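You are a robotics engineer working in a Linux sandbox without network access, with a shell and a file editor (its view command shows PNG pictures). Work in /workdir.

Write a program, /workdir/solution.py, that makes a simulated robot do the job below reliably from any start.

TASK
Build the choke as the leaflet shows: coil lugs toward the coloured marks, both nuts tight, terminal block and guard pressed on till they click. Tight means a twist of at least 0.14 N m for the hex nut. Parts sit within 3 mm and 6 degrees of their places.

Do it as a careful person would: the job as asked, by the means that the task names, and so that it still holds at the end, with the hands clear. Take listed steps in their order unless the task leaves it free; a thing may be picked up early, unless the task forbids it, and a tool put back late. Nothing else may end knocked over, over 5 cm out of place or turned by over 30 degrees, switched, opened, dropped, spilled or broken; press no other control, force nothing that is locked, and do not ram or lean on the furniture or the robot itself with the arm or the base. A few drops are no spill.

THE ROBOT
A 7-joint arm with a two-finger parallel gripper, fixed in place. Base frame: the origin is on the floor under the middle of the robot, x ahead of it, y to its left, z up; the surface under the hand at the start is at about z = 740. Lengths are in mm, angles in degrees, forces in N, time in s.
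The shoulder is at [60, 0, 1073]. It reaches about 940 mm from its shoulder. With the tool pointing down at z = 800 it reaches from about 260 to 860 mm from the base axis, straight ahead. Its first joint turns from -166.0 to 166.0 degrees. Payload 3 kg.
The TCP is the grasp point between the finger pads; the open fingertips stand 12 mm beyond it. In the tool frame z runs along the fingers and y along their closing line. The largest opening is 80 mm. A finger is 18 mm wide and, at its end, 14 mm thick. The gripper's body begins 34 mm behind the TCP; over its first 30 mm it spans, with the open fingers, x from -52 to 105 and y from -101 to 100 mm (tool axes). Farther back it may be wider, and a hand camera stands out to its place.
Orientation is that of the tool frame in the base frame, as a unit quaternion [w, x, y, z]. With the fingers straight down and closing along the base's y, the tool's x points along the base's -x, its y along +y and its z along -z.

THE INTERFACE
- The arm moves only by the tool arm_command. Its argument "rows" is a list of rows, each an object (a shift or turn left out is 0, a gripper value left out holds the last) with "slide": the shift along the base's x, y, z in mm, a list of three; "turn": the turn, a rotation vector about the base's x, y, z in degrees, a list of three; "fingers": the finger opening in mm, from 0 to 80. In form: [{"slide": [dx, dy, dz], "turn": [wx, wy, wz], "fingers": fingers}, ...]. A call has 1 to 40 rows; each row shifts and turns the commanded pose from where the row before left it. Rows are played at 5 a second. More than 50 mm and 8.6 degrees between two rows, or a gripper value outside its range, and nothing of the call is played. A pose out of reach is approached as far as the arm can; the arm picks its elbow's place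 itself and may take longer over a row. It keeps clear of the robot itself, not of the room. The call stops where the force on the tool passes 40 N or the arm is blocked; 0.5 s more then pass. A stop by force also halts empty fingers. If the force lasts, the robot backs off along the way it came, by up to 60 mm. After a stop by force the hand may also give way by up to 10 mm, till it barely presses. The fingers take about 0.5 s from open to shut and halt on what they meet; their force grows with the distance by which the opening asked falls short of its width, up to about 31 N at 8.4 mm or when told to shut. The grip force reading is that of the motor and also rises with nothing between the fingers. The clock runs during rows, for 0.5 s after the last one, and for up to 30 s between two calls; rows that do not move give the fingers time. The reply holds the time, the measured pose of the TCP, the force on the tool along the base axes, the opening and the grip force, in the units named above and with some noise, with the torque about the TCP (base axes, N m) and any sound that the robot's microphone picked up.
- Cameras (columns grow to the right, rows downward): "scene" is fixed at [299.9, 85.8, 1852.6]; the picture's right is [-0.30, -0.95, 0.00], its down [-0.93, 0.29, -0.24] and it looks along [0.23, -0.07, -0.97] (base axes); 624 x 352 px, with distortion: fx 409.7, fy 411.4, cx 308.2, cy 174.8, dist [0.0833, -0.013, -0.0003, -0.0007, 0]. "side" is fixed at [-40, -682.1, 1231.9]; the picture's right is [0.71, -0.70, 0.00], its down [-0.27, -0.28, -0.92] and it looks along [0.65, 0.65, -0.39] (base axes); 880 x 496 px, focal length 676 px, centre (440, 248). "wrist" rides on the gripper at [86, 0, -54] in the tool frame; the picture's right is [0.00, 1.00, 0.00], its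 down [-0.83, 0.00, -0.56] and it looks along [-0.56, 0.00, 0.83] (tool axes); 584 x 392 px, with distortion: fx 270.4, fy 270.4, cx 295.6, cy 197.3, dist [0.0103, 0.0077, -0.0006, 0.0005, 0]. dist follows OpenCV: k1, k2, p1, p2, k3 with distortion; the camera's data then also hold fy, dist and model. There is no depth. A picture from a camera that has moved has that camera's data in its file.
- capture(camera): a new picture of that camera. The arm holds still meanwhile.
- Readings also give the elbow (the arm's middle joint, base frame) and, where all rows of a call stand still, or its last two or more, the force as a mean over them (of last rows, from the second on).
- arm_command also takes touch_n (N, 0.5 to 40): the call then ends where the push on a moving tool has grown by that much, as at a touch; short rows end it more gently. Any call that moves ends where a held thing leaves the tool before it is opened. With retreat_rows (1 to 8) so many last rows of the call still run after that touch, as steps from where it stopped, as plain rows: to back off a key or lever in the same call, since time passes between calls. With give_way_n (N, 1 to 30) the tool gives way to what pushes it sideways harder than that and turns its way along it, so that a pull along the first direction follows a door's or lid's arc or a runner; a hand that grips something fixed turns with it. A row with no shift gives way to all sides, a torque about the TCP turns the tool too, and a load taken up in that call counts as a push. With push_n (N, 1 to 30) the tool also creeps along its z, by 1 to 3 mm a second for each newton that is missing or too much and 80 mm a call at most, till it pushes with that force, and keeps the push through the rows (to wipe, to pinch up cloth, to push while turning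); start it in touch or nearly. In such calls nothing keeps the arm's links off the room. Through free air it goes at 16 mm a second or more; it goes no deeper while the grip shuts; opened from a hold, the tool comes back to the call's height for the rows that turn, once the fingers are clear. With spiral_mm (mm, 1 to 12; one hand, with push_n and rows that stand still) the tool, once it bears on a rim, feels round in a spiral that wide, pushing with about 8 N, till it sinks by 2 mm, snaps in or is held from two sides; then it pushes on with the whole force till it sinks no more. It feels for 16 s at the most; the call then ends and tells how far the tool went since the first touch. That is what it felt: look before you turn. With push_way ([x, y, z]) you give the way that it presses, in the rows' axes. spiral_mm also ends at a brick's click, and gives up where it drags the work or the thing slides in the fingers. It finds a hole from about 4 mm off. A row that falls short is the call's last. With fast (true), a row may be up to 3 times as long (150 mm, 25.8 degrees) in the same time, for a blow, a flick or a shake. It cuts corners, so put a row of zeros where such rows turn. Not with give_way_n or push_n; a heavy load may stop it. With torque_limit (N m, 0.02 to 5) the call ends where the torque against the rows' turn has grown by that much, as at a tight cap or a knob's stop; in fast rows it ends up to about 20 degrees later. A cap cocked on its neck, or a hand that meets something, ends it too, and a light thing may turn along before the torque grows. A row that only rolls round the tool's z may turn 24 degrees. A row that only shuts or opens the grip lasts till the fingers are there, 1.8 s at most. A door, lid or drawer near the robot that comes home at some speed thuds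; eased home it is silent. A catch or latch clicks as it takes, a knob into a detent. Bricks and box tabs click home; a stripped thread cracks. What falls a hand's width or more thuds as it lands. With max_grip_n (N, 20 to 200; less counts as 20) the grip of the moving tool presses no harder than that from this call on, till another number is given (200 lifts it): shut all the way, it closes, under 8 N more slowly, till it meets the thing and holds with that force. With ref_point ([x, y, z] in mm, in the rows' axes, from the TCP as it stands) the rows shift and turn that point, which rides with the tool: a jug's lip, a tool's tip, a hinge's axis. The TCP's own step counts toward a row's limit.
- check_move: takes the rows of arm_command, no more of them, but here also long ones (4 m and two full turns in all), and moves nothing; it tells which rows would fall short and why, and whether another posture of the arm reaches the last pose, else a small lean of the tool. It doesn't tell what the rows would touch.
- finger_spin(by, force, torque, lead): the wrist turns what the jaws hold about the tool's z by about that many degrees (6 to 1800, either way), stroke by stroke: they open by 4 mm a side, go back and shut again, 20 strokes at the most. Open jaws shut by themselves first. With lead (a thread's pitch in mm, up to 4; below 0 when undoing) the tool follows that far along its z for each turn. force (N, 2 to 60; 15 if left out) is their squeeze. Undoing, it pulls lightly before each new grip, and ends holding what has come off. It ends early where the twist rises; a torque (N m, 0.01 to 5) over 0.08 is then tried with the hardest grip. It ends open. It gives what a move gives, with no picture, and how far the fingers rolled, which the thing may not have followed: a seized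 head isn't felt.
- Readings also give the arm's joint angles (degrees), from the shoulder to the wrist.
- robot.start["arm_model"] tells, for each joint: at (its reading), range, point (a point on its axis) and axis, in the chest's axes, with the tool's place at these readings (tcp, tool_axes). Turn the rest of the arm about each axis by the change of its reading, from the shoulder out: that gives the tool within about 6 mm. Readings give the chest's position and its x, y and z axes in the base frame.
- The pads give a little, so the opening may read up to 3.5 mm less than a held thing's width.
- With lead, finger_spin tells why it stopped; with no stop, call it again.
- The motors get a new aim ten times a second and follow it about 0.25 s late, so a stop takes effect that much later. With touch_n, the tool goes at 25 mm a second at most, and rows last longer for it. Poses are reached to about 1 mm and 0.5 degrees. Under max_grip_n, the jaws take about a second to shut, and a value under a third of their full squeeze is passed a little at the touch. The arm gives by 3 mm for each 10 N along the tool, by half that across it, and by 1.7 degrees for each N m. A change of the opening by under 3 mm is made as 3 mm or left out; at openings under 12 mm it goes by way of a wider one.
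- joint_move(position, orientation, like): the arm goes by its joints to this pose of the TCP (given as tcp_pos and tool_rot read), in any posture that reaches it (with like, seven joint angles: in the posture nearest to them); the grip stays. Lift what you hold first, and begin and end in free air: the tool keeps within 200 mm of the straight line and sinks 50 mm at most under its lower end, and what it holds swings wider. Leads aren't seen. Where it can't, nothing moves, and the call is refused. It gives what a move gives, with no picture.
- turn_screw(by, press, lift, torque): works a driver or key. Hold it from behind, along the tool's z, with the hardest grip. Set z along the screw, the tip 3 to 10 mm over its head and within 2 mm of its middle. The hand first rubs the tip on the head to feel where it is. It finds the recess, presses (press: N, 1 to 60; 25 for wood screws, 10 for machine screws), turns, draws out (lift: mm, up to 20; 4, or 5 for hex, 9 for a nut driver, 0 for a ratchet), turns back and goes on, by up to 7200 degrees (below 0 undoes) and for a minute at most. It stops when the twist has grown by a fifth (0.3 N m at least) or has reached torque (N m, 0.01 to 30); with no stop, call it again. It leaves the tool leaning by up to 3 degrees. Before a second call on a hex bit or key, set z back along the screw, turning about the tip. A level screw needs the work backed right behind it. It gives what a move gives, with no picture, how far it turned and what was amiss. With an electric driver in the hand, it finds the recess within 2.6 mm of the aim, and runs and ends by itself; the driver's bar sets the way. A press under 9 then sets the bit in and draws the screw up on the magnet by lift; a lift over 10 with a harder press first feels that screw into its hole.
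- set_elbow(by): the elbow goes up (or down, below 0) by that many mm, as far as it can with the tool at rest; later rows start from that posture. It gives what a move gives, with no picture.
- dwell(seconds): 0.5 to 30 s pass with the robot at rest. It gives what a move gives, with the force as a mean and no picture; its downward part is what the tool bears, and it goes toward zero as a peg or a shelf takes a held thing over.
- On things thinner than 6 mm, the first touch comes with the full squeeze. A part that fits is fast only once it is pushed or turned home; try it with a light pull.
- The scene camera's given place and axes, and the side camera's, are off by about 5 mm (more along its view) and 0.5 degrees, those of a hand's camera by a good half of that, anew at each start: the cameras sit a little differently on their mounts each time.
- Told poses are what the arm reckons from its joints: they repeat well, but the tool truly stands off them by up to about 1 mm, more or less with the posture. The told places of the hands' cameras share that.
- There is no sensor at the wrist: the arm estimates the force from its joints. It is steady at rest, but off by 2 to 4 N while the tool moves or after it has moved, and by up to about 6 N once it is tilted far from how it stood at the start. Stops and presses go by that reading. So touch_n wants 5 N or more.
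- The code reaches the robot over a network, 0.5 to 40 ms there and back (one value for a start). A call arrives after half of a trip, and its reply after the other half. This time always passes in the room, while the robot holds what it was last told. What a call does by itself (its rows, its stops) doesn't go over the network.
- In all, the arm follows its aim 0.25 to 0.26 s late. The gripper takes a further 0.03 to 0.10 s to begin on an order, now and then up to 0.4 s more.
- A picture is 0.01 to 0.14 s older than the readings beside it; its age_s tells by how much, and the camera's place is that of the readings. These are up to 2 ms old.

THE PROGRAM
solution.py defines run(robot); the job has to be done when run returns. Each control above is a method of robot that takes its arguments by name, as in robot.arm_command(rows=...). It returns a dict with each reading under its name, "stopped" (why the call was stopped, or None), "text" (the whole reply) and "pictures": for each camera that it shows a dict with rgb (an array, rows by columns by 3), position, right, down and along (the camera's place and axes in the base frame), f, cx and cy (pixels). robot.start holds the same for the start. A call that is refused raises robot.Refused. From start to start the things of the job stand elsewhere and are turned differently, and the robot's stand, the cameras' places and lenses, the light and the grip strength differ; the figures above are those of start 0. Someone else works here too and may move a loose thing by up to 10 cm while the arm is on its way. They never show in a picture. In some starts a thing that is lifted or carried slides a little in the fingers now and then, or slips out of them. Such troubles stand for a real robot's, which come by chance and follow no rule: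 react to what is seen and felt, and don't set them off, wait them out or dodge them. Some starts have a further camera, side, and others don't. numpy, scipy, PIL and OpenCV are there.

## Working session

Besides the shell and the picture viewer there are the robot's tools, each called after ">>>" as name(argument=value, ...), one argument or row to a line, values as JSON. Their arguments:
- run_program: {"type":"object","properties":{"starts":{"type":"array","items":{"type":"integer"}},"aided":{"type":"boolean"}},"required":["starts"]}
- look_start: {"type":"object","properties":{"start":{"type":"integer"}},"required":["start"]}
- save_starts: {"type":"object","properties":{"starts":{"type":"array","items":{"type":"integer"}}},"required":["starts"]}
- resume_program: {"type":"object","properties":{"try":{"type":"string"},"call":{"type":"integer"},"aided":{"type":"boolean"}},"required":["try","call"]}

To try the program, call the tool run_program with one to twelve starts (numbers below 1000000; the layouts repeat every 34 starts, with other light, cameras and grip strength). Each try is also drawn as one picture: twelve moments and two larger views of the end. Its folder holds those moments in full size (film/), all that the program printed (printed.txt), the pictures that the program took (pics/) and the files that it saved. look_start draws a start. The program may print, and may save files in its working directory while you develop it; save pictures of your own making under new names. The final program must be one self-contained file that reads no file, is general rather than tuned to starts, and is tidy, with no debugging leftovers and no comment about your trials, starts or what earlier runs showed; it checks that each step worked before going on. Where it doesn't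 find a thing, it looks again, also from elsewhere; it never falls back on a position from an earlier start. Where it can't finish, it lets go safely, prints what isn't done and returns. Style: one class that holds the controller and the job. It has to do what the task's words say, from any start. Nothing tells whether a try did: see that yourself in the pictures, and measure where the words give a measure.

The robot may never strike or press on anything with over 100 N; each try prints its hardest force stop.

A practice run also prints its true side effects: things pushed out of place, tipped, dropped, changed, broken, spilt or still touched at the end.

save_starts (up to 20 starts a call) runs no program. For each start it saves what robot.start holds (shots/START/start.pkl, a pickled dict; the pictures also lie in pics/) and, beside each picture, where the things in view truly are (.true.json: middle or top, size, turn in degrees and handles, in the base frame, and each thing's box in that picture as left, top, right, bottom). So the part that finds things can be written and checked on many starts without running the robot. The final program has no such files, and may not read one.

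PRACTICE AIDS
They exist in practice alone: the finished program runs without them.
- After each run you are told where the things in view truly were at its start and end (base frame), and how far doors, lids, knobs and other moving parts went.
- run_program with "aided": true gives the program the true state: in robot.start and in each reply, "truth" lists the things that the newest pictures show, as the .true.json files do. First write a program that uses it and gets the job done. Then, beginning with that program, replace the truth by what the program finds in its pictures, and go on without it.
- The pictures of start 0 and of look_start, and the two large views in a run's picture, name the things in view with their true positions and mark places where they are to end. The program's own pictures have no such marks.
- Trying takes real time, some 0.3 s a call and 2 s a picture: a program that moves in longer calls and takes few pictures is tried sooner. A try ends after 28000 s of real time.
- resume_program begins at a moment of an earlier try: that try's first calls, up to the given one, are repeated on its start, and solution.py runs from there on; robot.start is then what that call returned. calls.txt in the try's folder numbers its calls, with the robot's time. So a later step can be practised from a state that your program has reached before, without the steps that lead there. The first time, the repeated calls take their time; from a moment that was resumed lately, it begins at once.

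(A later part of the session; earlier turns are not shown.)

View /workdir/v/a.png

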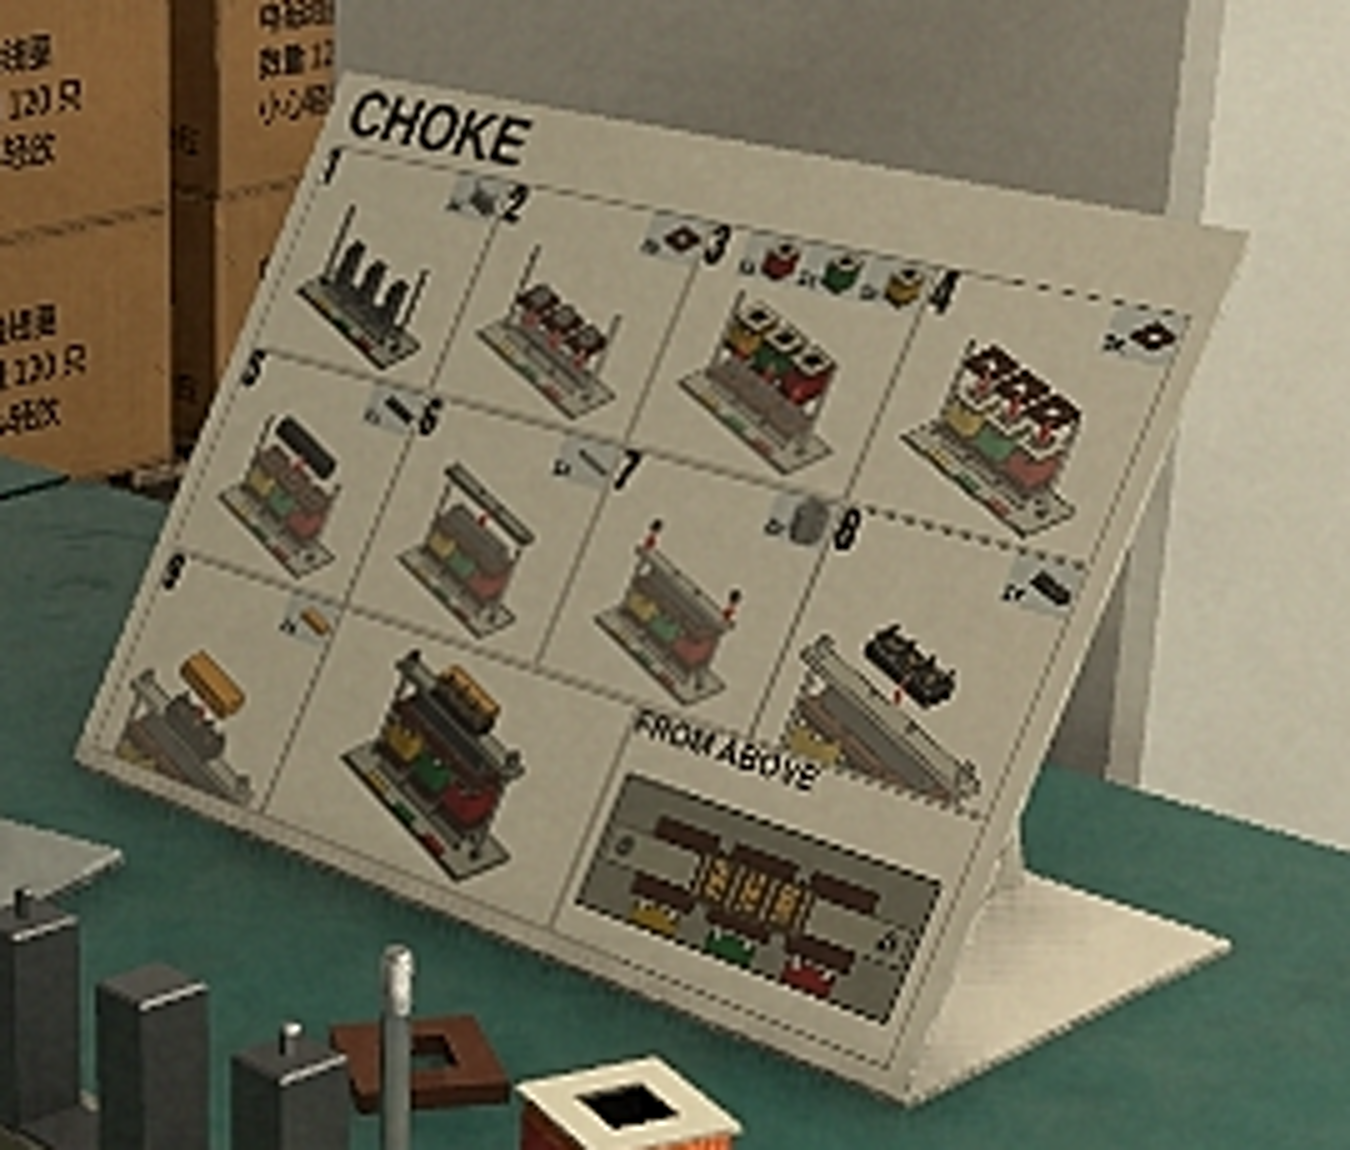

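View /workdir/v/b.png

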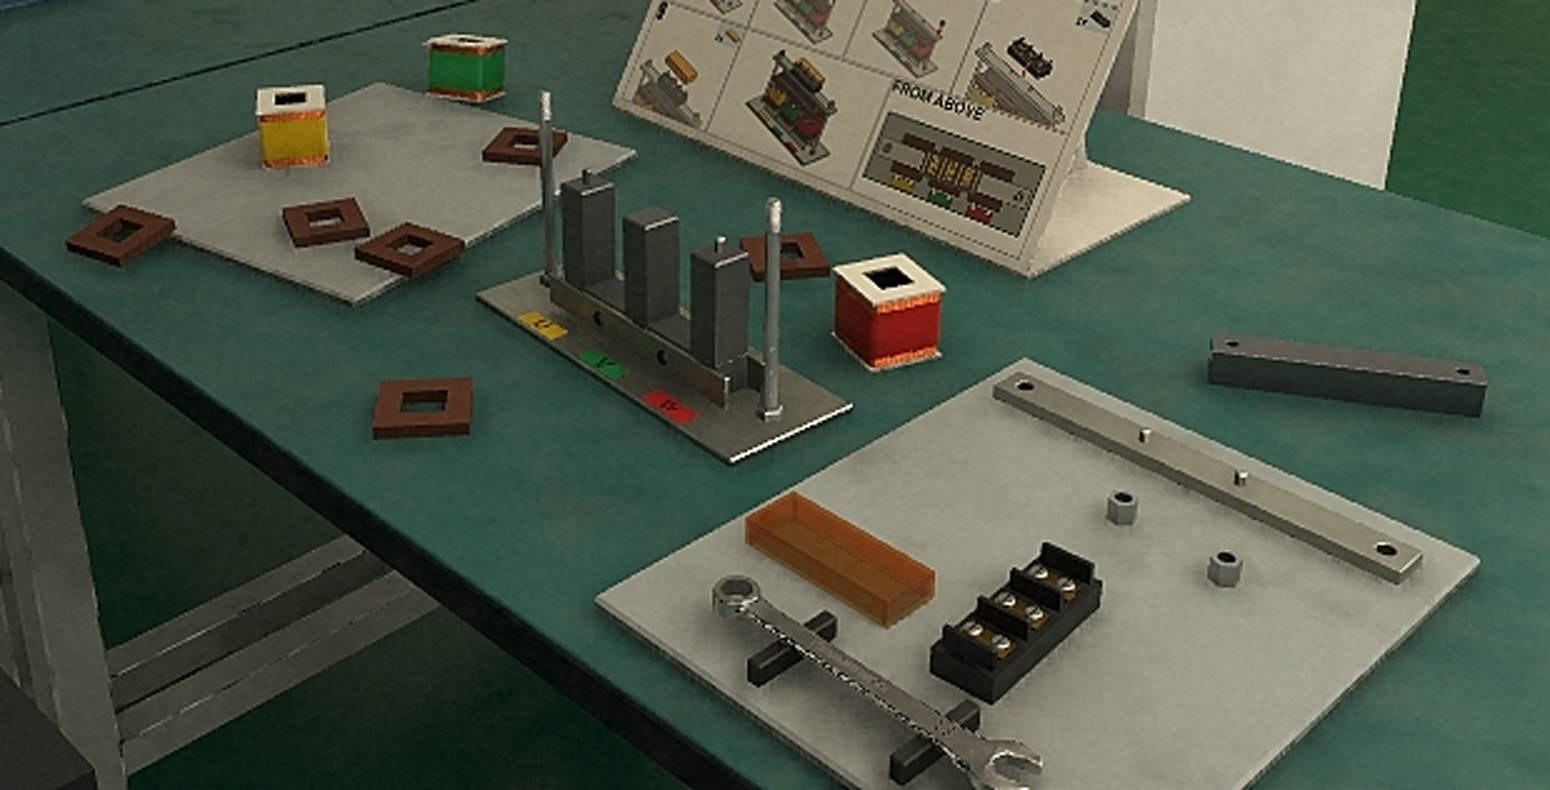

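View /workdir/v/m0.png

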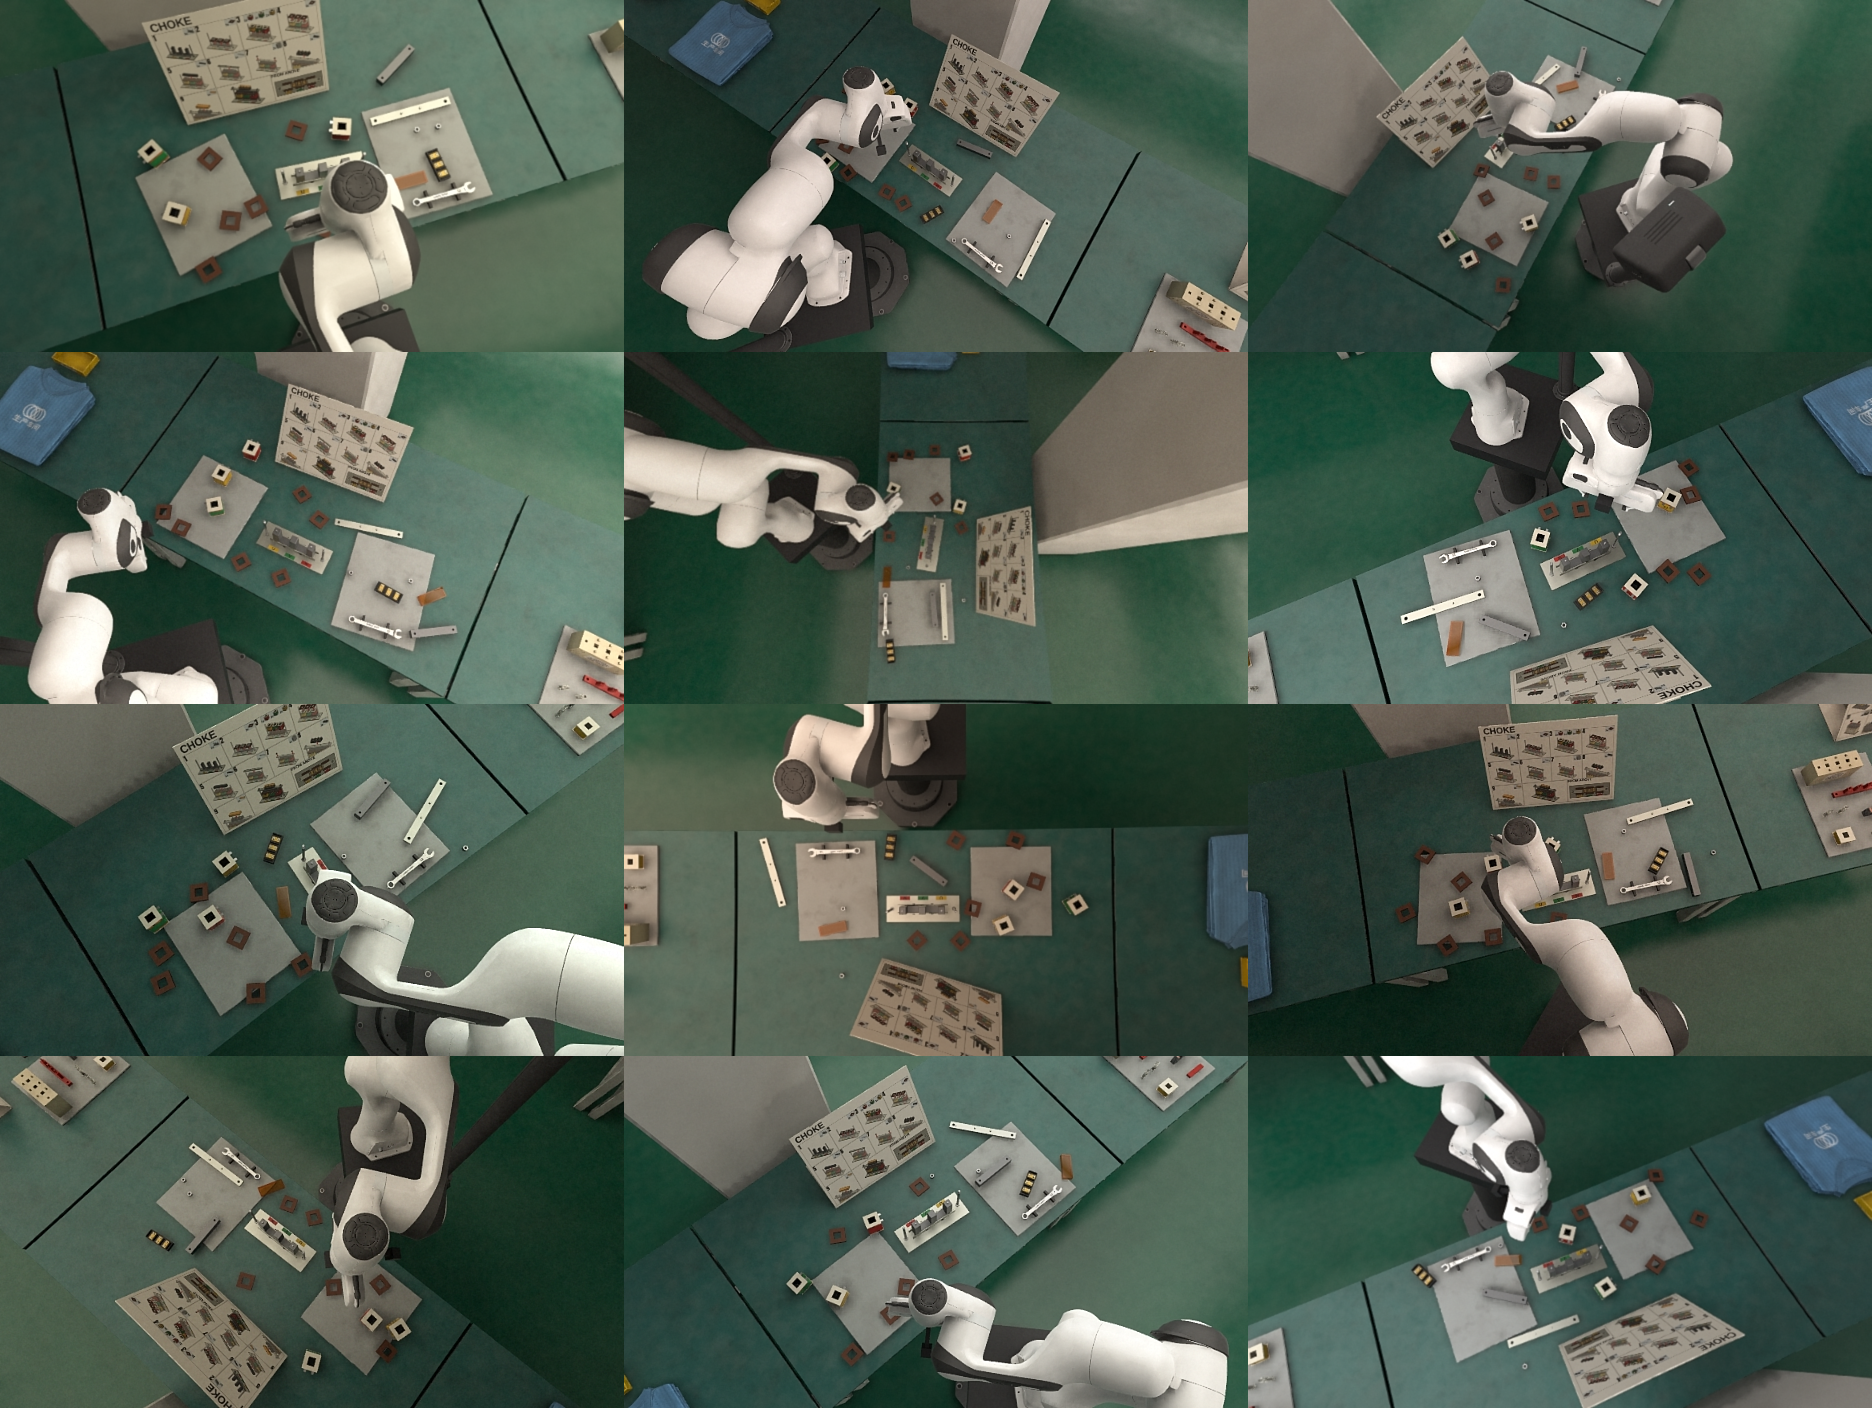

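```bash
cd /workdir; cat > tr.py <<'E'
import json,glob,numpy as np
def truth(i):
    out=[]
    for f in sorted(glob.glob(f'shots/{i}/pics/*.true.json')):
        for t in json.load(open(f))['things']:
            if not any(o['name']==t['name'] and o['centre']==t['centre'] for o in out): out.append(t)
    return out
E
python3 -c "
from tr import *
import collections
S=collections.defaultdict(set)
for i in range(34):
    T=truth(i)
    c=[t for t in T if t['name']=='choke core'][0]
    P=np.array([t['centre'] for t in T])
    r=np.hypot(P[:,0],P[:,1]); az=np.degrees(np.arctan2(P[:,1],P[:,0]))
    print(i,len(T),c['centre'],c['yaw'],c['foot_top_z'],'r',r.min().round(),r.max().round(),'az',az.min().round(),az.max().round(),[(t['name'].split()[-1],t['tilt']) for t in T if t['tilt']])
    for t in T: S[t['name']].add(tuple(t['size']))
for k,v in S.items(): print(k,v)
"
```

```text
0 16 [562.0, -36.0, 808.0] -95.0 [740.0, 877.0] r 425.0 883.0 az -35.0 38.0 [('collar', 10), ('coil', 12)]
1 16 [320.0, -433.0, 808.0] -137.0 [740.0, 877.0] r 364.0 768.0 az -94.0 -3.0 [('collar', 11), ('collar', 9), ('bar', 18)]
2 16 [472.0, 408.0, 808.0] 128.0 [740.0, 877.0] r 383.0 749.0 az -10.0 98.0 [('collar', 10), ('coil', 10), ('yoke', 4)]
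3 16 [485.0, 365.0, 808.0] -43.0 [740.0, 877.0] r 476.0 877.0 az -2.0 82.0 [('yoke', 4), ('guard', 7)]
4 16 [551.0, 380.0, 808.0] -54.0 [740.0, 877.0] r 472.0 889.0 az -5.0 78.0 [('collar', 15), ('collar', 10), ('block', 8), ('guard', 7)]
5 16 [403.0, 431.0, 808.0] -45.0 [740.0, 877.0] r 402.0 833.0 az 8.0 91.0 [('collar', 9), ('collar', 10)]
6 16 [457.0, -360.0, 808.0] -48.0 [740.0, 877.0] r 501.0 928.0 az -84.0 -2.0 [('collar', 11), ('coil', 11), ('collar', 10), ('collar', 9), ('bar', 3)]
7 16 [618.0, 66.0, 808.0] -90.0 [740.0, 877.0] r 410.0 866.0 az -42.0 44.0 [('collar', 9)]
8 16 [403.0, 382.0, 808.0] -45.0 [740.0, 877.0] r 455.0 864.0 az 0.0 84.0 [('collar', 11), ('yoke', 90)]
9 16 [416.0, 356.0, 808.0] -43.0 [740.0, 877.0] r 410.0 881.0 az 6.0 84.0 [('collar', 15), ('guard', 13)]
10 16 [481.0, 379.0, 808.0] 130.0 [740.0, 877.0] r 473.0 866.0 az -5.0 87.0 [('coil', 10), ('coil', 12), ('bar', 3), ('guard', 7)]
11 16 [513.0, -332.0, 808.0] -138.0 [740.0, 877.0] r 421.0 883.0 az -83.0 9.0 [('collar', 8), ('block', 10)]
12 16 [474.0, 290.0, 808.0] -45.0 [740.0, 877.0] r 399.0 872.0 az -1.0 84.0 [('collar', 12), ('collar', 10), ('block', 6)]
13 16 [450.0, 481.0, 808.0] -30.0 [740.0, 877.0] r 491.0 930.0 az 6.0 93.0 [('collar', 14), ('block', 11), ('guard', 8)]
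14 16 [421.0, -118.0, 808.0] 168.0 [740.0, 877.0] r 302.0 782.0 az -55.0 39.0 [('coil', 11), ('collar', 8), ('coil', 9), ('coil', 12), ('yoke', 12), ('bar', 3)]
15 16 [374.0, 388.0, 808.0] -48.0 [740.0, 877.0] r 403.0 850.0 az 10.0 90.0 [('bar', 3)]
16 16 [426.0, 503.0, 808.0] -43.0 [740.0, 877.0] r 524.0 849.0 az 7.0 93.0 [('collar', 10), ('coil', 12), ('collar', 9), ('coil', 10), ('bar', 3)]
17 16 [334.0, 434.0, 808.0] -46.0 [740.0, 877.0] r 370.0 818.0 az 4.0 97.0 [('coil', 10), ('collar', 8), ('bar', 5)]
18 16 [494.0, 441.0, 808.0] -89.0 [740.0, 877.0] r 441.0 858.0 az -2.0 93.0 [('collar', 12), ('collar', 12), ('collar', 8), ('collar', 15), ('guard', 7)]
19 16 [530.0, -12.0, 808.0] -171.0 [740.0, 877.0] r 379.0 757.0 az -39.0 60.0 [('collar', 12), ('coil', 11), ('collar', 12), ('coil', 11)]
20 16 [389.0, -297.0, 808.0] -136.0 [740.0, 877.0] r 337.0 804.0 az -77.0 12.0 [('collar', 12)]
21 16 [487.0, -64.0, 808.0] -96.0 [740.0, 877.0] r 354.0 837.0 az -41.0 43.0 [('collar', 11), ('collar', 14), ('guard', 5)]
22 16 [421.0, 285.0, 808.0] 32.0 [740.0, 877.0] r 508.0 886.0 az 8.0 82.0 [('collar', 15), ('coil', 14), ('coil', 10), ('yoke', 90), ('nut', 90)]
23 16 [389.0, -372.0, 808.0] -136.0 [740.0, 877.0] r 338.0 750.0 az -74.0 2.0 [('collar', 8), ('coil', 13)]
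24 16 [449.0, 286.0, 808.0] -46.0 [740.0, 877.0] r 380.0 865.0 az -8.0 86.0 [('collar', 9), ('collar', 12), ('coil', 10), ('collar', 9), ('bar', 5), ('block', 5)]
25 16 [420.0, 394.0, 808.0] -135.0 [740.0, 877.0] r 375.0 817.0 az 8.0 95.0 [('collar', 15), ('coil', 11), ('block', 19)]
26 16 [594.0, 27.0, 808.0] -82.0 [740.0, 877.0] r 453.0 909.0 az -35.0 48.0 [('coil', 9), ('coil', 9), ('collar', 10)]
27 16 [428.0, 341.0, 808.0] -129.0 [740.0, 877.0] r 367.0 866.0 az 4.0 91.0 [('collar', 9), ('coil', 13), ('bar', 7)]
28 16 [548.0, 163.0, 808.0] -90.0 [740.0, 877.0] r 424.0 886.0 az -27.0 56.0 [('collar', 12), ('coil', 11), ('bar', 28), ('nut', 90)]
29 16 [521.0, 80.0, 808.0] -91.0 [740.0, 877.0] r 345.0 854.0 az -38.0 54.0 [('coil', 13), ('yoke', 90), ('bar', 4)]
30 16 [448.0, 324.0, 808.0] -44.0 [740.0, 877.0] r 371.0 809.0 az -10.0 86.0 [('collar', 13), ('coil', 11), ('nut', 90)]
31 16 [632.0, -4.0, 808.0] -4.0 [740.0, 877.0] r 476.0 882.0 az -39.0 41.0 [('coil', 9), ('collar', 9), ('collar', 8)]
32 16 [490.0, 70.0, 808.0] -90.0 [740.0, 877.0] r 387.0 777.0 az -44.0 57.0 [('collar', 15), ('collar', 10), ('coil', 12), ('collar', 10), ('yoke', 5), ('guard', 8)]
33 16 [466.0, 269.0, 808.0] -46.0 [740.0, 877.0] r 344.0 783.0 az -8.0 89.0 [('collar', 10)]
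choke core {(250.0, 90.0, 137.0)}
insulating collar {(50.0, 52.0, 8.0)}
choke coil {(48.0, 59.0, 46.0)}
iron yoke {(146.0, 24.0, 22.0)}
clamp bar {(236.0, 24.0, 15.0)}
hex nut {(13.0, 15.0, 12.0)}
terminal block {(90.0, 32.0, 25.0)}
terminal guard {(90.0, 33.0, 15.0)}
kitting board {(270.0, 300.0, 8.0)}
```

View /workdir/v/m1.png

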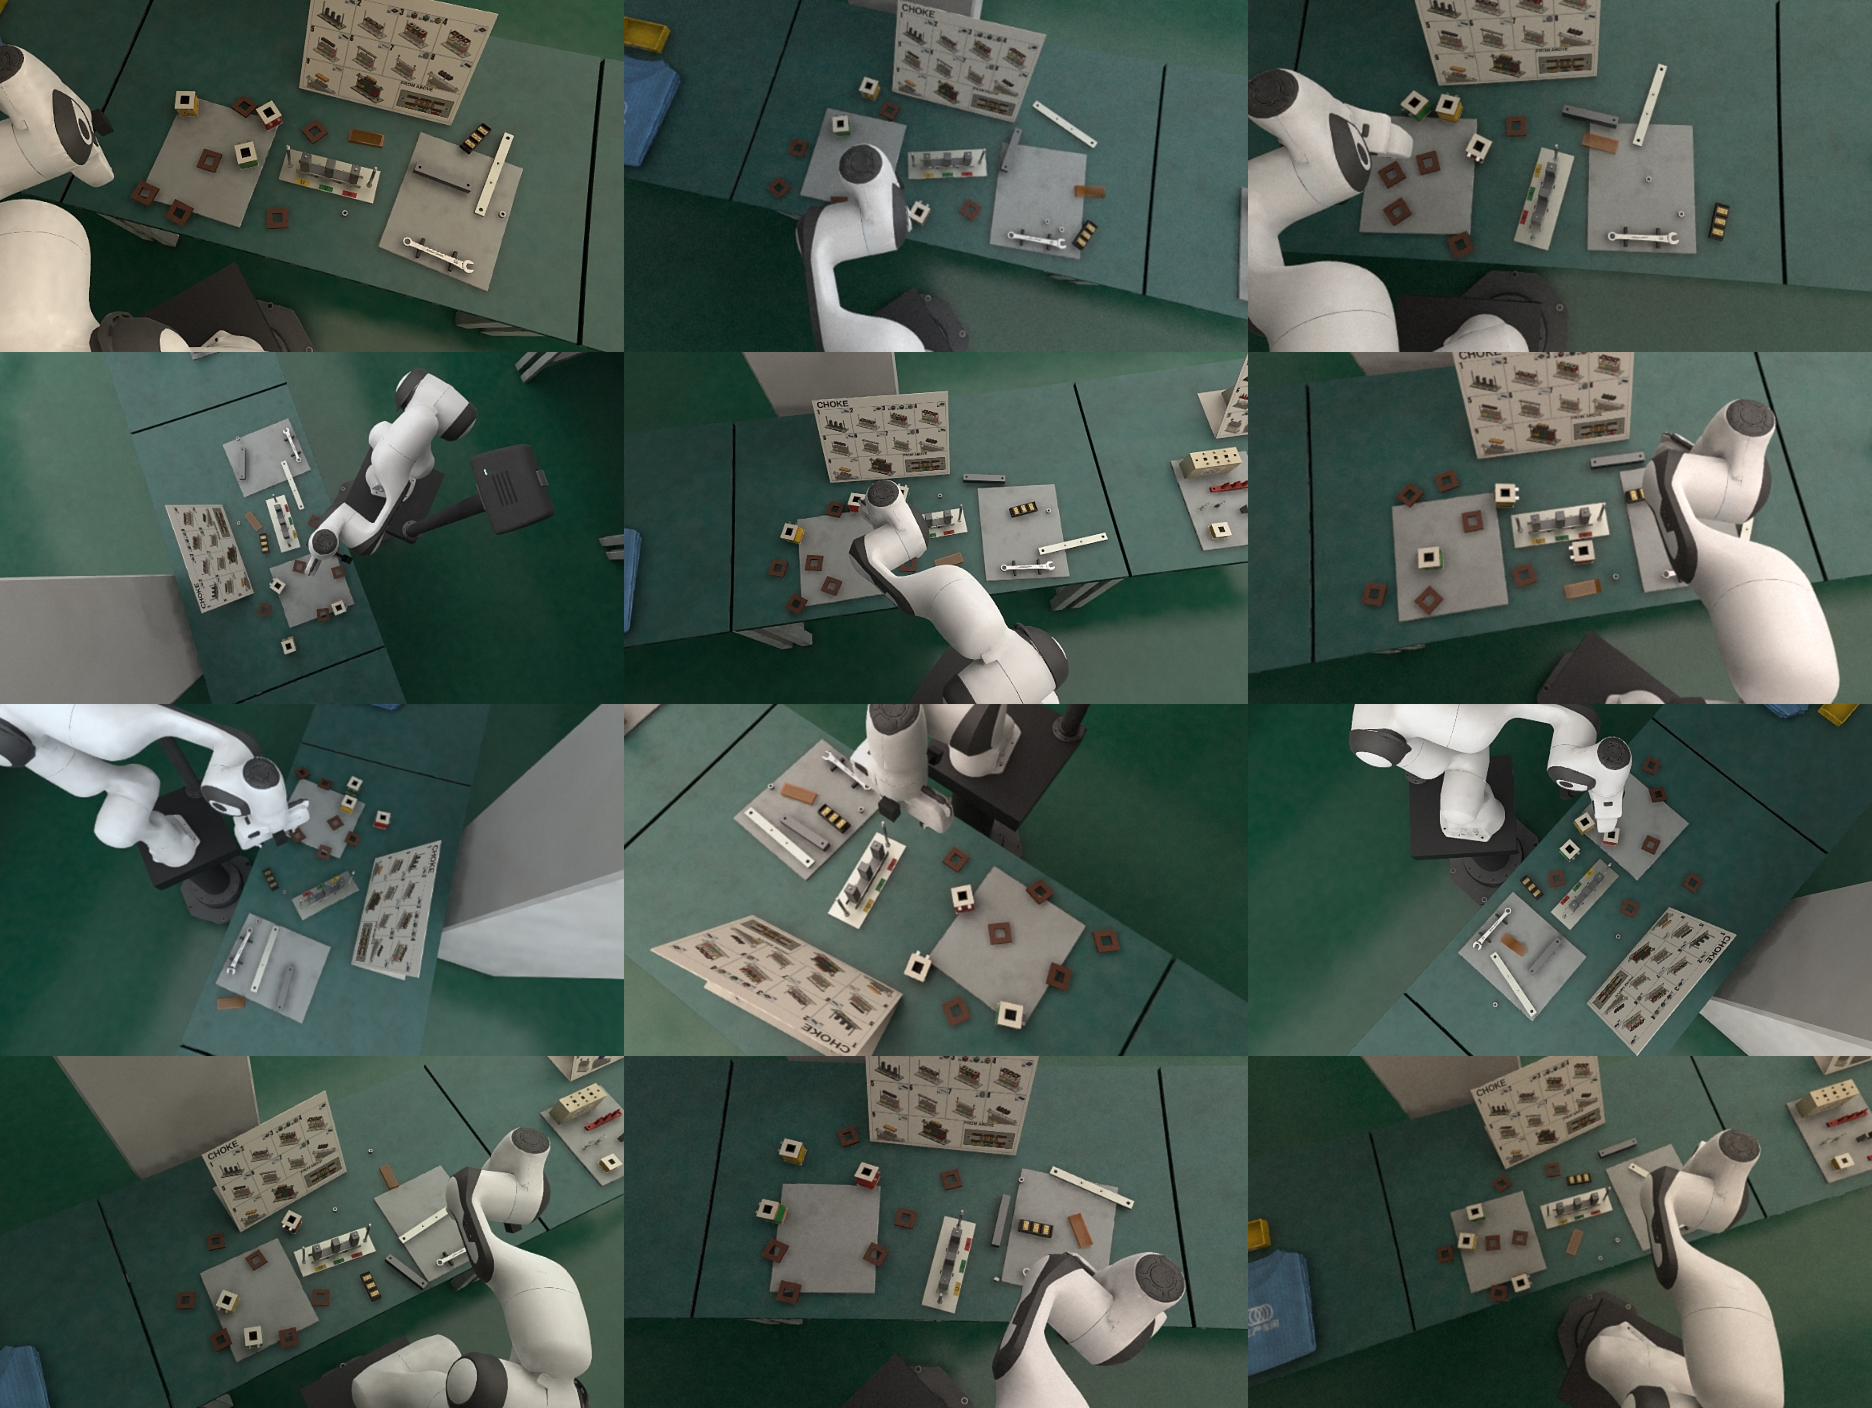

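```bash
cd /workdir; python3 -c "
from tr import *
for i in range(34):
    T=truth(i)
    L=[(round(np.hypot(t['centre'][0]-60,t['centre'][1])),t['name'].split()[-1]) for t in T]
    L.sort()
    print(i,L[0],[l for l in L if l[0]>770], [(t['name'],t['centre'],t['yaw']) for t in T if 'board' in t['name']])
"
cat > solution.py <<'E'
import numpy as np, pickle, time, os, sys
from scipy.spatial.transform import Rotation as Rot
def q2R(q): return Rot.from_quat([q[1],q[2],q[3],q[0]]).as_matrix()
def Rz(a): return Rot.from_euler('z',a,degrees=True).as_matrix()
def Ry(a): return Rot.from_euler('y',a,degrees=True).as_matrix()
DOWN=np.diag([-1.,1,-1])
class X:
    def __init__(s,robot):
        s.r=robot; s.last=robot.start; s.log=[]
    def go(s,p,R,fingers=None):
        p0=np.array(s.last['tcp_pos']);R0=q2R(s.last['tool_rot'])
        d=np.array(p)-p0; w=np.degrees(Rot.from_matrix(R@R0.T).as_rotvec())
        n=int(max(1,np.ceil(np.linalg.norm(d)/40),np.ceil(np.linalg.norm(w)/8)))
        row={'slide':(d/n).tolist(),'turn':(w/n).tolist()}
        if fingers is not None: row['fingers']=fingers
        t=time.time()
        s.last=s.r.arm_command(rows=[row]*n)
        e=np.array(s.last['tcp_pos'])-p
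        print('go',np.round(p),'err',e.round(1),np.degrees(Rot.from_matrix(q2R(s.last['tool_rot'])@R.T).as_rotvec()).round(2),s.last['stopped'],s.last['ft_force'],s.last['joint angles'],list(s.last.get('pictures',{})),round(time.time()-t,2))
    def cap(s,tag,cam='wrist'):
        t=time.time()
        r=s.r.capture(camera=cam); s.log.append((tag,r)); print('cap',round(time.time()-t,2),r.get('tcp_pos'))
        return r
    def look(s,tag,c,yaw,dist,pitch=0):
        R=Rz(yaw)@DOWN@Ry(pitch)
        al=R@np.array([-.5638,0,.826]); cam=np.array(c)-al*dist
        s.go(cam-R@np.array([86,0,-54.]),R); s.cap(tag)
def run(robot):
    print(os.getcwd(), os.path.exists('/workdir/tr.py'), os.cpu_count(), sys.version)
    x=X(robot)
    print(robot.start['truth'][0] if isinstance(robot.start['truth'],list) else robot.start['truth'].keys())
    x.look('core',[562,-36,800],0,260)
    print(x.last['text']); print(x.log[-1][1]['text']); print(x.log[-1][1].keys())
    x.cap('side','side')
    x.look('core',[562,-36,800],50,230)
    x.cap('side','side')
    x.look('core',[562,-36,800],-50,230)
    x.cap('side','side')
    x.look('core',[562,-36,800],-90,230)
    x.cap('side','side')
    x.look('core',[562,-36,800],0,230,30)
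    x.look('leaf',[900,0,880],0,300,-25)
    x.look('up',[562,-36,800],0,300)
    x.look('coil',[670,-123,763],-30,190)
    x.look('coil',[670,-123,763],-90,190)
    x.look('bar',[663,-335,755],0,180)
    x.look('yoke',[813,-345,751],0,200)
    x.look('nut',[600,-360,754],0,140)
    x.look('block',[491,-350,760],0,150)
    x.look('block',[491,-350,760],-80,150)
    x.look('guard',[472,-260,755],-60,150)
    x.look('up',[562,-36,800],0,300)
    x.look('collar',[520,200,752],0,160)
    x.look('coil',[573,368,771],0,150)
    x.look('coil',[573,368,771],80,150)
    pickle.dump(x.log,open('log.pkl','wb'))
E
```

```text
0 (365, 'collar') [(793, 'coil'), (828, 'yoke')] []
1 (323, 'collar') [] []
2 (347, 'collar') [] []
3 (440, 'collar') [(775, 'bar'), (808, 'guard'), (849, 'coil')] []
4 (424, 'collar') [(773, 'bar'), (833, 'nut'), (858, 'coil')] []
5 (361, 'collar') [(811, 'collar')] []
6 (444, 'collar') [(786, 'coil'), (793, 'collar'), (804, 'collar'), (824, 'collar'), (869, 'coil')] []
7 (351, 'block') [(784, 'coil'), (808, 'nut')] []
8 (415, 'collar') [(792, 'bar'), (846, 'collar')] []
9 (370, 'collar') [(803, 'coil'), (825, 'block')] []
10 (430, 'collar') [(794, 'coil'), (808, 'bar')] []
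11 (371, 'collar') [(796, 'nut'), (823, 'collar')] []
12 (356, 'collar') [(779, 'bar'), (813, 'block')] []
13 (457, 'coil') [(783, 'collar'), (784, 'coil'), (808, 'collar'), (876, 'bar'), (883, 'coil')] []
14 (244, 'collar') [] []
15 (369, 'collar') [(794, 'collar'), (844, 'coil')] []
16 (484, 'guard') [(787, 'coil'), (805, 'collar'), (822, 'collar'), (842, 'coil')] []
17 (336, 'guard') [(776, 'collar'), (808, 'collar')] []
18 (397, 'block') [(836, 'coil')] []
19 (324, 'collar') [] []
20 (303, 'block') [] [('kitting board', [564.0, -62.0, 744.0], -137.0)]
21 (297, 'block') [(783, 'nut')] []
22 (452, 'nut') [(808, 'bar'), (854, 'coil'), (856, 'collar')] []
23 (300, 'nut') [] []
24 (362, 'collar') [(808, 'nut')] []
25 (334, 'guard') [(804, 'collar')] []
26 (393, 'guard') [(836, 'collar'), (845, 'coil'), (852, 'nut')] []
27 (345, 'collar') [(806, 'coil'), (814, 'nut')] []
28 (367, 'yoke') [(786, 'coil'), (846, 'collar')] []
29 (286, 'nut') [(809, 'collar')] []
30 (329, 'collar') [(772, 'coil')] []
31 (421, 'collar') [(778, 'coil'), (836, 'guard')] []
32 (328, 'block') [] []
33 (317, 'collar') [] []
```

>>> run_program(
  starts=[0],
  aided=true,
)

```text
start 0: the program ran to its end; ended at 40 s after 42 calls; force stops 0; side effects: none; picture: runs/003_start0/film.png
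truly, at the start (base frame, mm): choke core middle [562.0, -36.0, 808.0], turned -95.0 degrees; insulating collar middle [515.0, 238.0, 752.0], turned -23.0 degrees; insulating collar middle [710.0, -7.0, 744.0], turned -35.0 degrees; choke coil middle [573.0, 368.0, 771.0], turned 147.0 degrees; insulating collar middle [531.0, 163.0, 752.0], turned 11.0 degrees; insulating collar middle [409.0, 324.0, 748.0], turned 14.0 degrees; choke coil middle [749.0, 392.0, 767.0], turned -153.0 degrees; insulating collar middle [425.0, 4.0, 744.0], turned -130.0 degrees; insulating collar middle [699.0, 249.0, 752.0], turned 122.0 degrees; choke coil middle [670.0, -123.0, 763.0], turned 159.0 degrees; iron yoke middle [813.0, -345.0, 751.0], turned 120.0 degrees; clamp bar middle [663.0, -335.0, 755.0], turned -91.0 degrees; hex nut middle [604.0, -331.0, 754.0], turned -14.0 degrees; hex nut middle [596.0, -392.0, 754.0], turned 98.0 degrees; terminal block middle [491.0, -350.0, 760.0], turned 3.0 degrees; terminal guard middle [472.0, -260.0, 755.0], turned -91.0 degrees
truly, at the end (base frame, mm): choke core middle [562.0, -36.0, 808.0], turned -95.0 degrees; insulating collar middle [515.0, 238.0, 752.0], turned -23.0 degrees; insulating collar middle [710.0, -7.0, 744.0], turned -35.0 degrees; choke coil middle [573.0, 368.0, 771.0], turned 147.0 degrees; insulating collar middle [531.0, 163.0, 752.0], turned 11.0 degrees; insulating collar middle [409.0, 324.0, 748.0], turned 14.0 degrees; choke coil middle [749.0, 392.0, 767.0], turned -153.0 degrees; insulating collar middle [425.0, 4.0, 744.0], turned -130.0 degrees; insulating collar middle [699.0, 249.0, 752.0], turned 122.0 degrees; choke coil middle [670.0, -123.0, 763.0], turned 159.0 degrees; iron yoke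 middle [813.0, -345.0, 751.0], turned 120.0 degrees; clamp bar middle [663.0, -335.0, 755.0], turned -91.0 degrees; hex nut middle [604.0, -331.0, 754.0], turned -14.0 degrees; hex nut middle [596.0, -392.0, 754.0], turned 98.0 degrees; terminal block middle [491.0, -350.0, 760.0], turned 3.0 degrees; terminal guard middle [472.0, -260.0, 755.0], turned -91.0 degrees
.3] [6.5, -0.5, -6.8, 141.7, 0.2, 38.7, 49.7] [] 1.24
cap 0.69 None
cap 0.71 None
go [562.   8. 936.] err [-0.2  0.3 -0.2] [-0.08 -0.08 -0.  ] None [1.5, -1.6, 0.5] [7.6, 3.8, -6.6, 136.1, 0.6, 40.1, 90.6] [] 0.64
cap 0.46 None
cap 0.75 None
go [592. -36. 940.] err [-0.5 -1.1  0.3] [0.06 0.38 0.22] None [-0.2, -0.3, 1.8] [-2.3, 24.3, -1.3, 102.6, -1.3, 83.5, -3.3] [] 1.18
cap 0.43 None
go [ 743.    0. 1021.] err [0.6 0.8 0.1] [-0.14  0.04  0.09] None [0.8, 0.5, -0.9] [0.0, 16.3, 0.1, 113.3, -0.2, 25.4, 0.1] [] 0.79
cap 0.76 None
go [479. -36. 994.] err [-0.4 -0.1 -0.8] [ 0.11 -0.46 -0.11] None [0.0, 0.3, -0.3] [-3.2, -15.9, -1.8, 148.7, -0.5, 46.8, -4.4] [] 0.82
cap 0.47 None
go [ 652. -112.  866.] err [ 1.  -0.7 -0. ] [-0.02  0.36 -0.02] None [0.4, -1.3, 1.2] [-5.9, 25.9, -5.0, 115.5, 3.3, 39.1, 17.0] [] 0.74
cap 0.47 None
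go [ 670. -102.  866.] err [-0.4  0.3  0.7] [ 0.16  0.   -0.16] None [0.0, -0.3, 0.6] [5.2, 28.7, -15.2, 112.1, 11.3, 40.6, 73.3] [] 0.84
cap 0.71 None
go [ 648. -335.  850.] err [ 1.   1.  -0.1] [ 0.34 -0.11  0.46] None [0.1, -1.1, -0.2] [-28.6, 38.1, -1.2, 97.1, 1.4, 44.9, -30.9] [] 1.17
cap 0.49 None
go [ 786. -345.  862.] err [-0.4  0.  -0.2] [-0.23 -0.23 -0.34] None [-0.5, -0.9, 0.6] [-25.0, 68.7, -1.0, 39.6, 0.9, 71.4, -25.4] [] 0.58
cap 0.48 None
go [ 607. -360.  816.] err [0.5 0.2 0.7] [-0.23  0.   -0.23] None [0.8, -1.0, -0.7] [-31.5, 38.4, -1.9, 102.6, 1.6, 39.0, -34.1] [] 0.67
cap 0.63 None
go [ 492. -350.  830.] err [-1.1 -0.7 -0.1] [0.23 0.23 0.34] None [-0.8, -1.3, -0.4] [-36.3, 24.2, -2.7, 125.7, 2.2, 30.5, -41.0] [] 0.5
cap 0.44 None
go [ 491. -351.  830.] err [ 0.6 -0.9 -0.6] [ 0.18 -0.15 -0.1 ] None [0.8, -0.2, 1.5] [-20.9, 25.6, -17.5, 125.3, 15.0, 31.0, 30.4] [] 1.0
cap 0.53 None
go [ 473. -261.  825.] err [-0.5  0.8  0.1] [-0.1   0.06 -0.  ] None [0.4, -1.3, 0.9] [-16.9, 17.5, -14.0, 139.5, 10.1, 23.7, 20.5] [] 0.5
cap 0.56 None
go [479. -36. 994.] err [ 0.3 -0.4  0.1] [-0.23 -0.23  0.34] None [-0.3, -0.2, 0.0] [-1.3, -15.8, -3.6, 148.4, -1.6, 47.2, -4.0] [] 0.92
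cap 0.45 None
go [516. 200. 830.] err [ 0.9 -0.1  0.3] [ 0.34  0.23 -0.11] None [-0.5, -0.7, 0.4] [14.1, 17.6, 8.7, 137.5, -5.2, 25.3, 27.3] [] 1.1
cap 0.79 None
go [574. 368. 841.] err [-0.5  0.4 -0.6] [-0.11  0.   -0.34] None [0.6, 0.1, -0.7] [26.8, 32.9, 9.2, 108.6, -8.1, 39.1, 41.2] [] 0.6
cap 0.44 None
go [573. 369. 841.] err [-0.7 -0.6  0.7] [-0.01 -0.16  0.34] None [1.5, -0.1, -1.0] [13.2, 35.1, 23.8, 108.3, -21.1, 40.8, -31.0] [] 1.07
cap 0.47 None
```

```bash
cd /workdir; ls -R runs/003_start0 | head -80; head -60 runs/003_start0/printed.txt | cut -c1-300; head -5 runs/003_start0/calls.txt | cut -c1-300
```

```text
runs/003_start0:
calls.txt
film
film.png
log.pkl
pics
printed.txt
solution.py

runs/003_start0/film:
00_0s.png
01_7s.png
02_7s.png
03_13s.png
04_19s.png
05_19s.png
06_25s.png
07_25s.png
08_30s.png
09_36s.png
10_36s.png
11_40s.png

runs/003_start0/pics:
000_scene.json
000_scene.png
000_side.json
000_side.png
000_wrist.json
000_wrist.png
002_wrist.json
002_wrist.png
003_side.json
003_side.png
005_wrist.json
005_wrist.png
006_side.json
006_side.png
009_wrist.json
009_wrist.png
010_side.json
010_side.png
012_wrist.json
012_wrist.png
013_side.json
013_side.png
015_wrist.json
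015_wrist.png
018_wrist.json
018_wrist.png
020_wrist.json
020_wrist.png
022_wrist.json
022_wrist.png
025_wrist.json
025_wrist.png
027_wrist.json
027_wrist.png
029_wrist.json
029_wrist.png
032_wrist.json
032_wrist.png
034_wrist.json
034_wrist.png
036_wrist.json
036_wrist.png
039_wrist.json
039_wrist.png
041_wrist.json
041_wrist.png
044_wrist.json
044_wrist.png
046_wrist.json
046_wrist.png
048_wrist.json
048_wrist.png
/workdir/runs/003_start0 True 2 3.13.15 (main, Aug  5 2026, 12:25:43) [GCC 15.3.0]
{'name': 'choke core', 'centre': [562.0, -36.0, 808.0], 'size': [250.0, 90.0, 137.0], 'yaw': -95.0, 'tilt': 0, 'foot_top_z': [740.0, 877.0]}
go [501. -36. 961.] err [ 0.1  0.  -0.2] [0.11 0.11 0.11] None [0.8, -1.9, 0.9] [2.9, -8.2, -7.7, 146.1, -1.5, 42.2, -3.6] [] 0.67
cap 0.53 None
clock: 1.5
tcp_pos: [501.5, -36.0, 960.6]
tool_rot: [-0.001, -0.001, 1.0, 0.001]
ft_force: [0.8, -1.9, 0.9]
wrist_torque: [0.13, 0.07, 0.06]
gripper_width: 79.9
grasp_force: 0.1
joint angles: [2.9, -8.2, -7.7, 146.1, -1.5, 42.2, -3.6]
elbow: [96.0, -9.0, 1396.9]
joints allow a turn about the tool's z of: [120.0, -210.0]
chest position: [-0.2, 0.0, 1073.0]
chest axes: [[1.0, 0.0, 0.0], [0.0, 1.0, 0.0], [0.0, 0.0, 1.0]]
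taken
dict_keys(['stopped', 'text', 'taken', 'truth', 'pictures'])
cap 0.65 None
go [534. -69. 936.] err [-0.3 -0.   0.3] [-0.06 -0.41 -0.1 ] None [-0.5, -2.3, 0.6] [3.3, 0.2, -11.6, 140.7, 0.1, 38.8, -58.4] [] 0.83
cap 0.58 None
cap 0.59 None
go [534.  -3. 936.] err [-0.5  0.4  0. ] [ 0.16 -0.2  -0.16] None [-1.7, -0.4, -0.3] [6.5, -0.5, -6.8, 141.7, 0.2, 38.7, 49.7] [] 1.24
cap 0.69 None
cap 0.71 None
go [562.   8. 936.] err [-0.2  0.3 -0.2] [-0.08 -0.08 -0.  ] None [1.5, -1.6, 0.5] [7.6, 3.8, -6.6, 136.1, 0.6, 40.1, 90.6] [] 0.64
cap 0.46 None
cap 0.75 None
go [592. -36. 940.] err [-0.5 -1.1  0.3] [0.06 0.38 0.22] None [-0.2, -0.3, 1.8] [-2.3, 24.3, -1.3, 102.6, -1.3, 83.5, -3.3] [] 1.18
cap 0.43 None
go [ 743.    0. 1021.] err [0.6 0.8 0.1] [-0.14  0.04  0.09] None [0.8, 0.5, -0.9] [0.0, 16.3, 0.1, 113.3, -0.2, 25.4, 0.1] [] 0.79
cap 0.76 None
go [479. -36. 994.] err [-0.4 -0.1 -0.8] [ 0.11 -0.46 -0.11] None [0.0, 0.3, -0.3] [-3.2, -15.9, -1.8, 148.7, -0.5, 46.8, -4.4] [] 0.82
cap 0.47 None
go [ 652. -112.  866.] err [ 1.  -0.7 -0. ] [-0.02  0.36 -0.02] None [0.4, -1.3, 1.2] [-5.9, 25.9, -5.0, 115.5, 3.3, 39.1, 17.0] [] 0.74
cap 0.47 None
go [ 670. -102.  866.] err [-0.4  0.3  0.7] [ 0.16  0.   -0.16] None [0.0, -0.3, 0.6] [5.2, 28.7, -15.2, 112.1, 11.3, 40.6, 73.3] [] 0.84
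cap 0.71 None
go [ 648. -335.  850.] err [ 1.   1.  -0.1] [ 0.34 -0.11  0.46] None [0.1, -1.1, -0.2] [-28.6, 38.1, -1.2, 97.1, 1.4, 44.9, -30.9] [] 1.17
cap 0.49 None
go [ 786. -345.  862.] err [-0.4  0.  -0.2] [-0.23 -0.23 -0.34] None [-0.5, -0.9, 0.6] [-25.0, 68.7, -1.0, 39.6, 0.9, 71.4, -25.4] [] 0.58
cap 0.48 None
go [ 607. -360.  816.] err [0.5 0.2 0.7] [-0.23  0.   -0.23] None [0.8, -1.0, -0.7] [-31.5, 38.4, -1.9, 102.6, 1.6, 39.0, -34.1] [] 0.67
cap 0.63 None
go [ 492. -350.  830.] err [-1.1 -0.7 -0.1] [0.23 0.23 0.34] None [-0.8, -1.3, -0.4] [-36.3, 24.2, -2.7, 125.7, 2.2, 30.5, -41.0] [] 0.5
cap 0.44 None
go [ 491. -351.  830.] err [ 0.6 -0.9 -0.6] [ 0.18 -0.15 -0.1 ] None [0.8, -0.2, 1.5] [-20.9, 25.6, -17.5, 125.3, 15.0, 31.0, 30.4] [] 1.0
cap 0.53 None
go [ 473. -261.  825.] err [-0.5  0.8  0.1] [-0.1   0.06 -0.  ] None [0.4, -1.3, 0.9] [-16.9, 17.5, -14.0, 139.5, 10.1, 23.7, 20.5] [] 0.5
cap 0.56 None
go [479. -36. 994.] err [ 0.3 -0.4  0.1] [-0.23 -0.23  0.34] None [-0.3, -0.2, 0.0] [-1.3, -15.8, -3.6, 148.4, -1.6, 47.2, -4.0] [] 0.92
cap 0.45 None
go [516. 200. 830.] err [ 0.9 -0.1  0.3] [ 0.34  0.23 -0.11] None [-0.5, -0.7, 0.4] [14.1, 17.6, 8.7, 137.5, -5.2, 25.3, 27.3] [] 1.1
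cap 0.79 None
go [574. 368. 841.] err [-0.5  0.4 -0.6] [-0.11  0.   -0.34] None [0.6, 0.1, -0.7] [26.8, 32.9, 9.2, 108.6, -8.1, 39.1, 41.2] [] 0.6
cap 0.44 None
go [573. 369. 841.] err [-0.7 -0.6  0.7] [-0.01 -0.16  0.34] None [1.5, -0.1, -1.0] [13.2, 35.1, 23.8, 108.3, -21.1, 40.8, -31.0] [] 1.07
cap 0.47 None
1 1.5 s arm_command
2 1.5 s capture
3 1.6 s capture
4 3.7 s arm_command
5 3.7 s capture
```

```bash
cd /workdir; cp runs/003_start0/log.pkl log0.pkl; python3 -c "
import pickle,cv2,numpy as np
L=pickle.load(open('log0.pkl','rb'))
W=[(t,r['pictures']['wrist']) for t,r in L if 'wrist' in r['pictures']]
print(len(W),W[0][1].keys())
ims=[p['rgb'][::-1,::-1,::-1] for t,p in W]
cv2.imwrite('v/a.png',cv2.resize(np.vstack([np.hstack(ims[r*2:r*2+2]) for r in range(3)]),None,fx=1.5,fy=1.5,interpolation=cv2.INTER_CUBIC))
ims=ims[6:]
cv2.imwrite('v/b.png',np.vstack([np.hstack(ims[r*3:r*3+3]) for r in range(4)]))
S=[r['pictures']['side']['rgb'][:400,200:620,::-1] for t,r in L if 'side' in r['pictures']]
cv2.imwrite('v/c.png',np.hstack(S))
"
```

```text
19 dict_keys(['position', 'right', 'down', 'along', 'f', 'cx', 'cy', 'fy', 'dist', 'model', 'age_s', 'rgb'])
```

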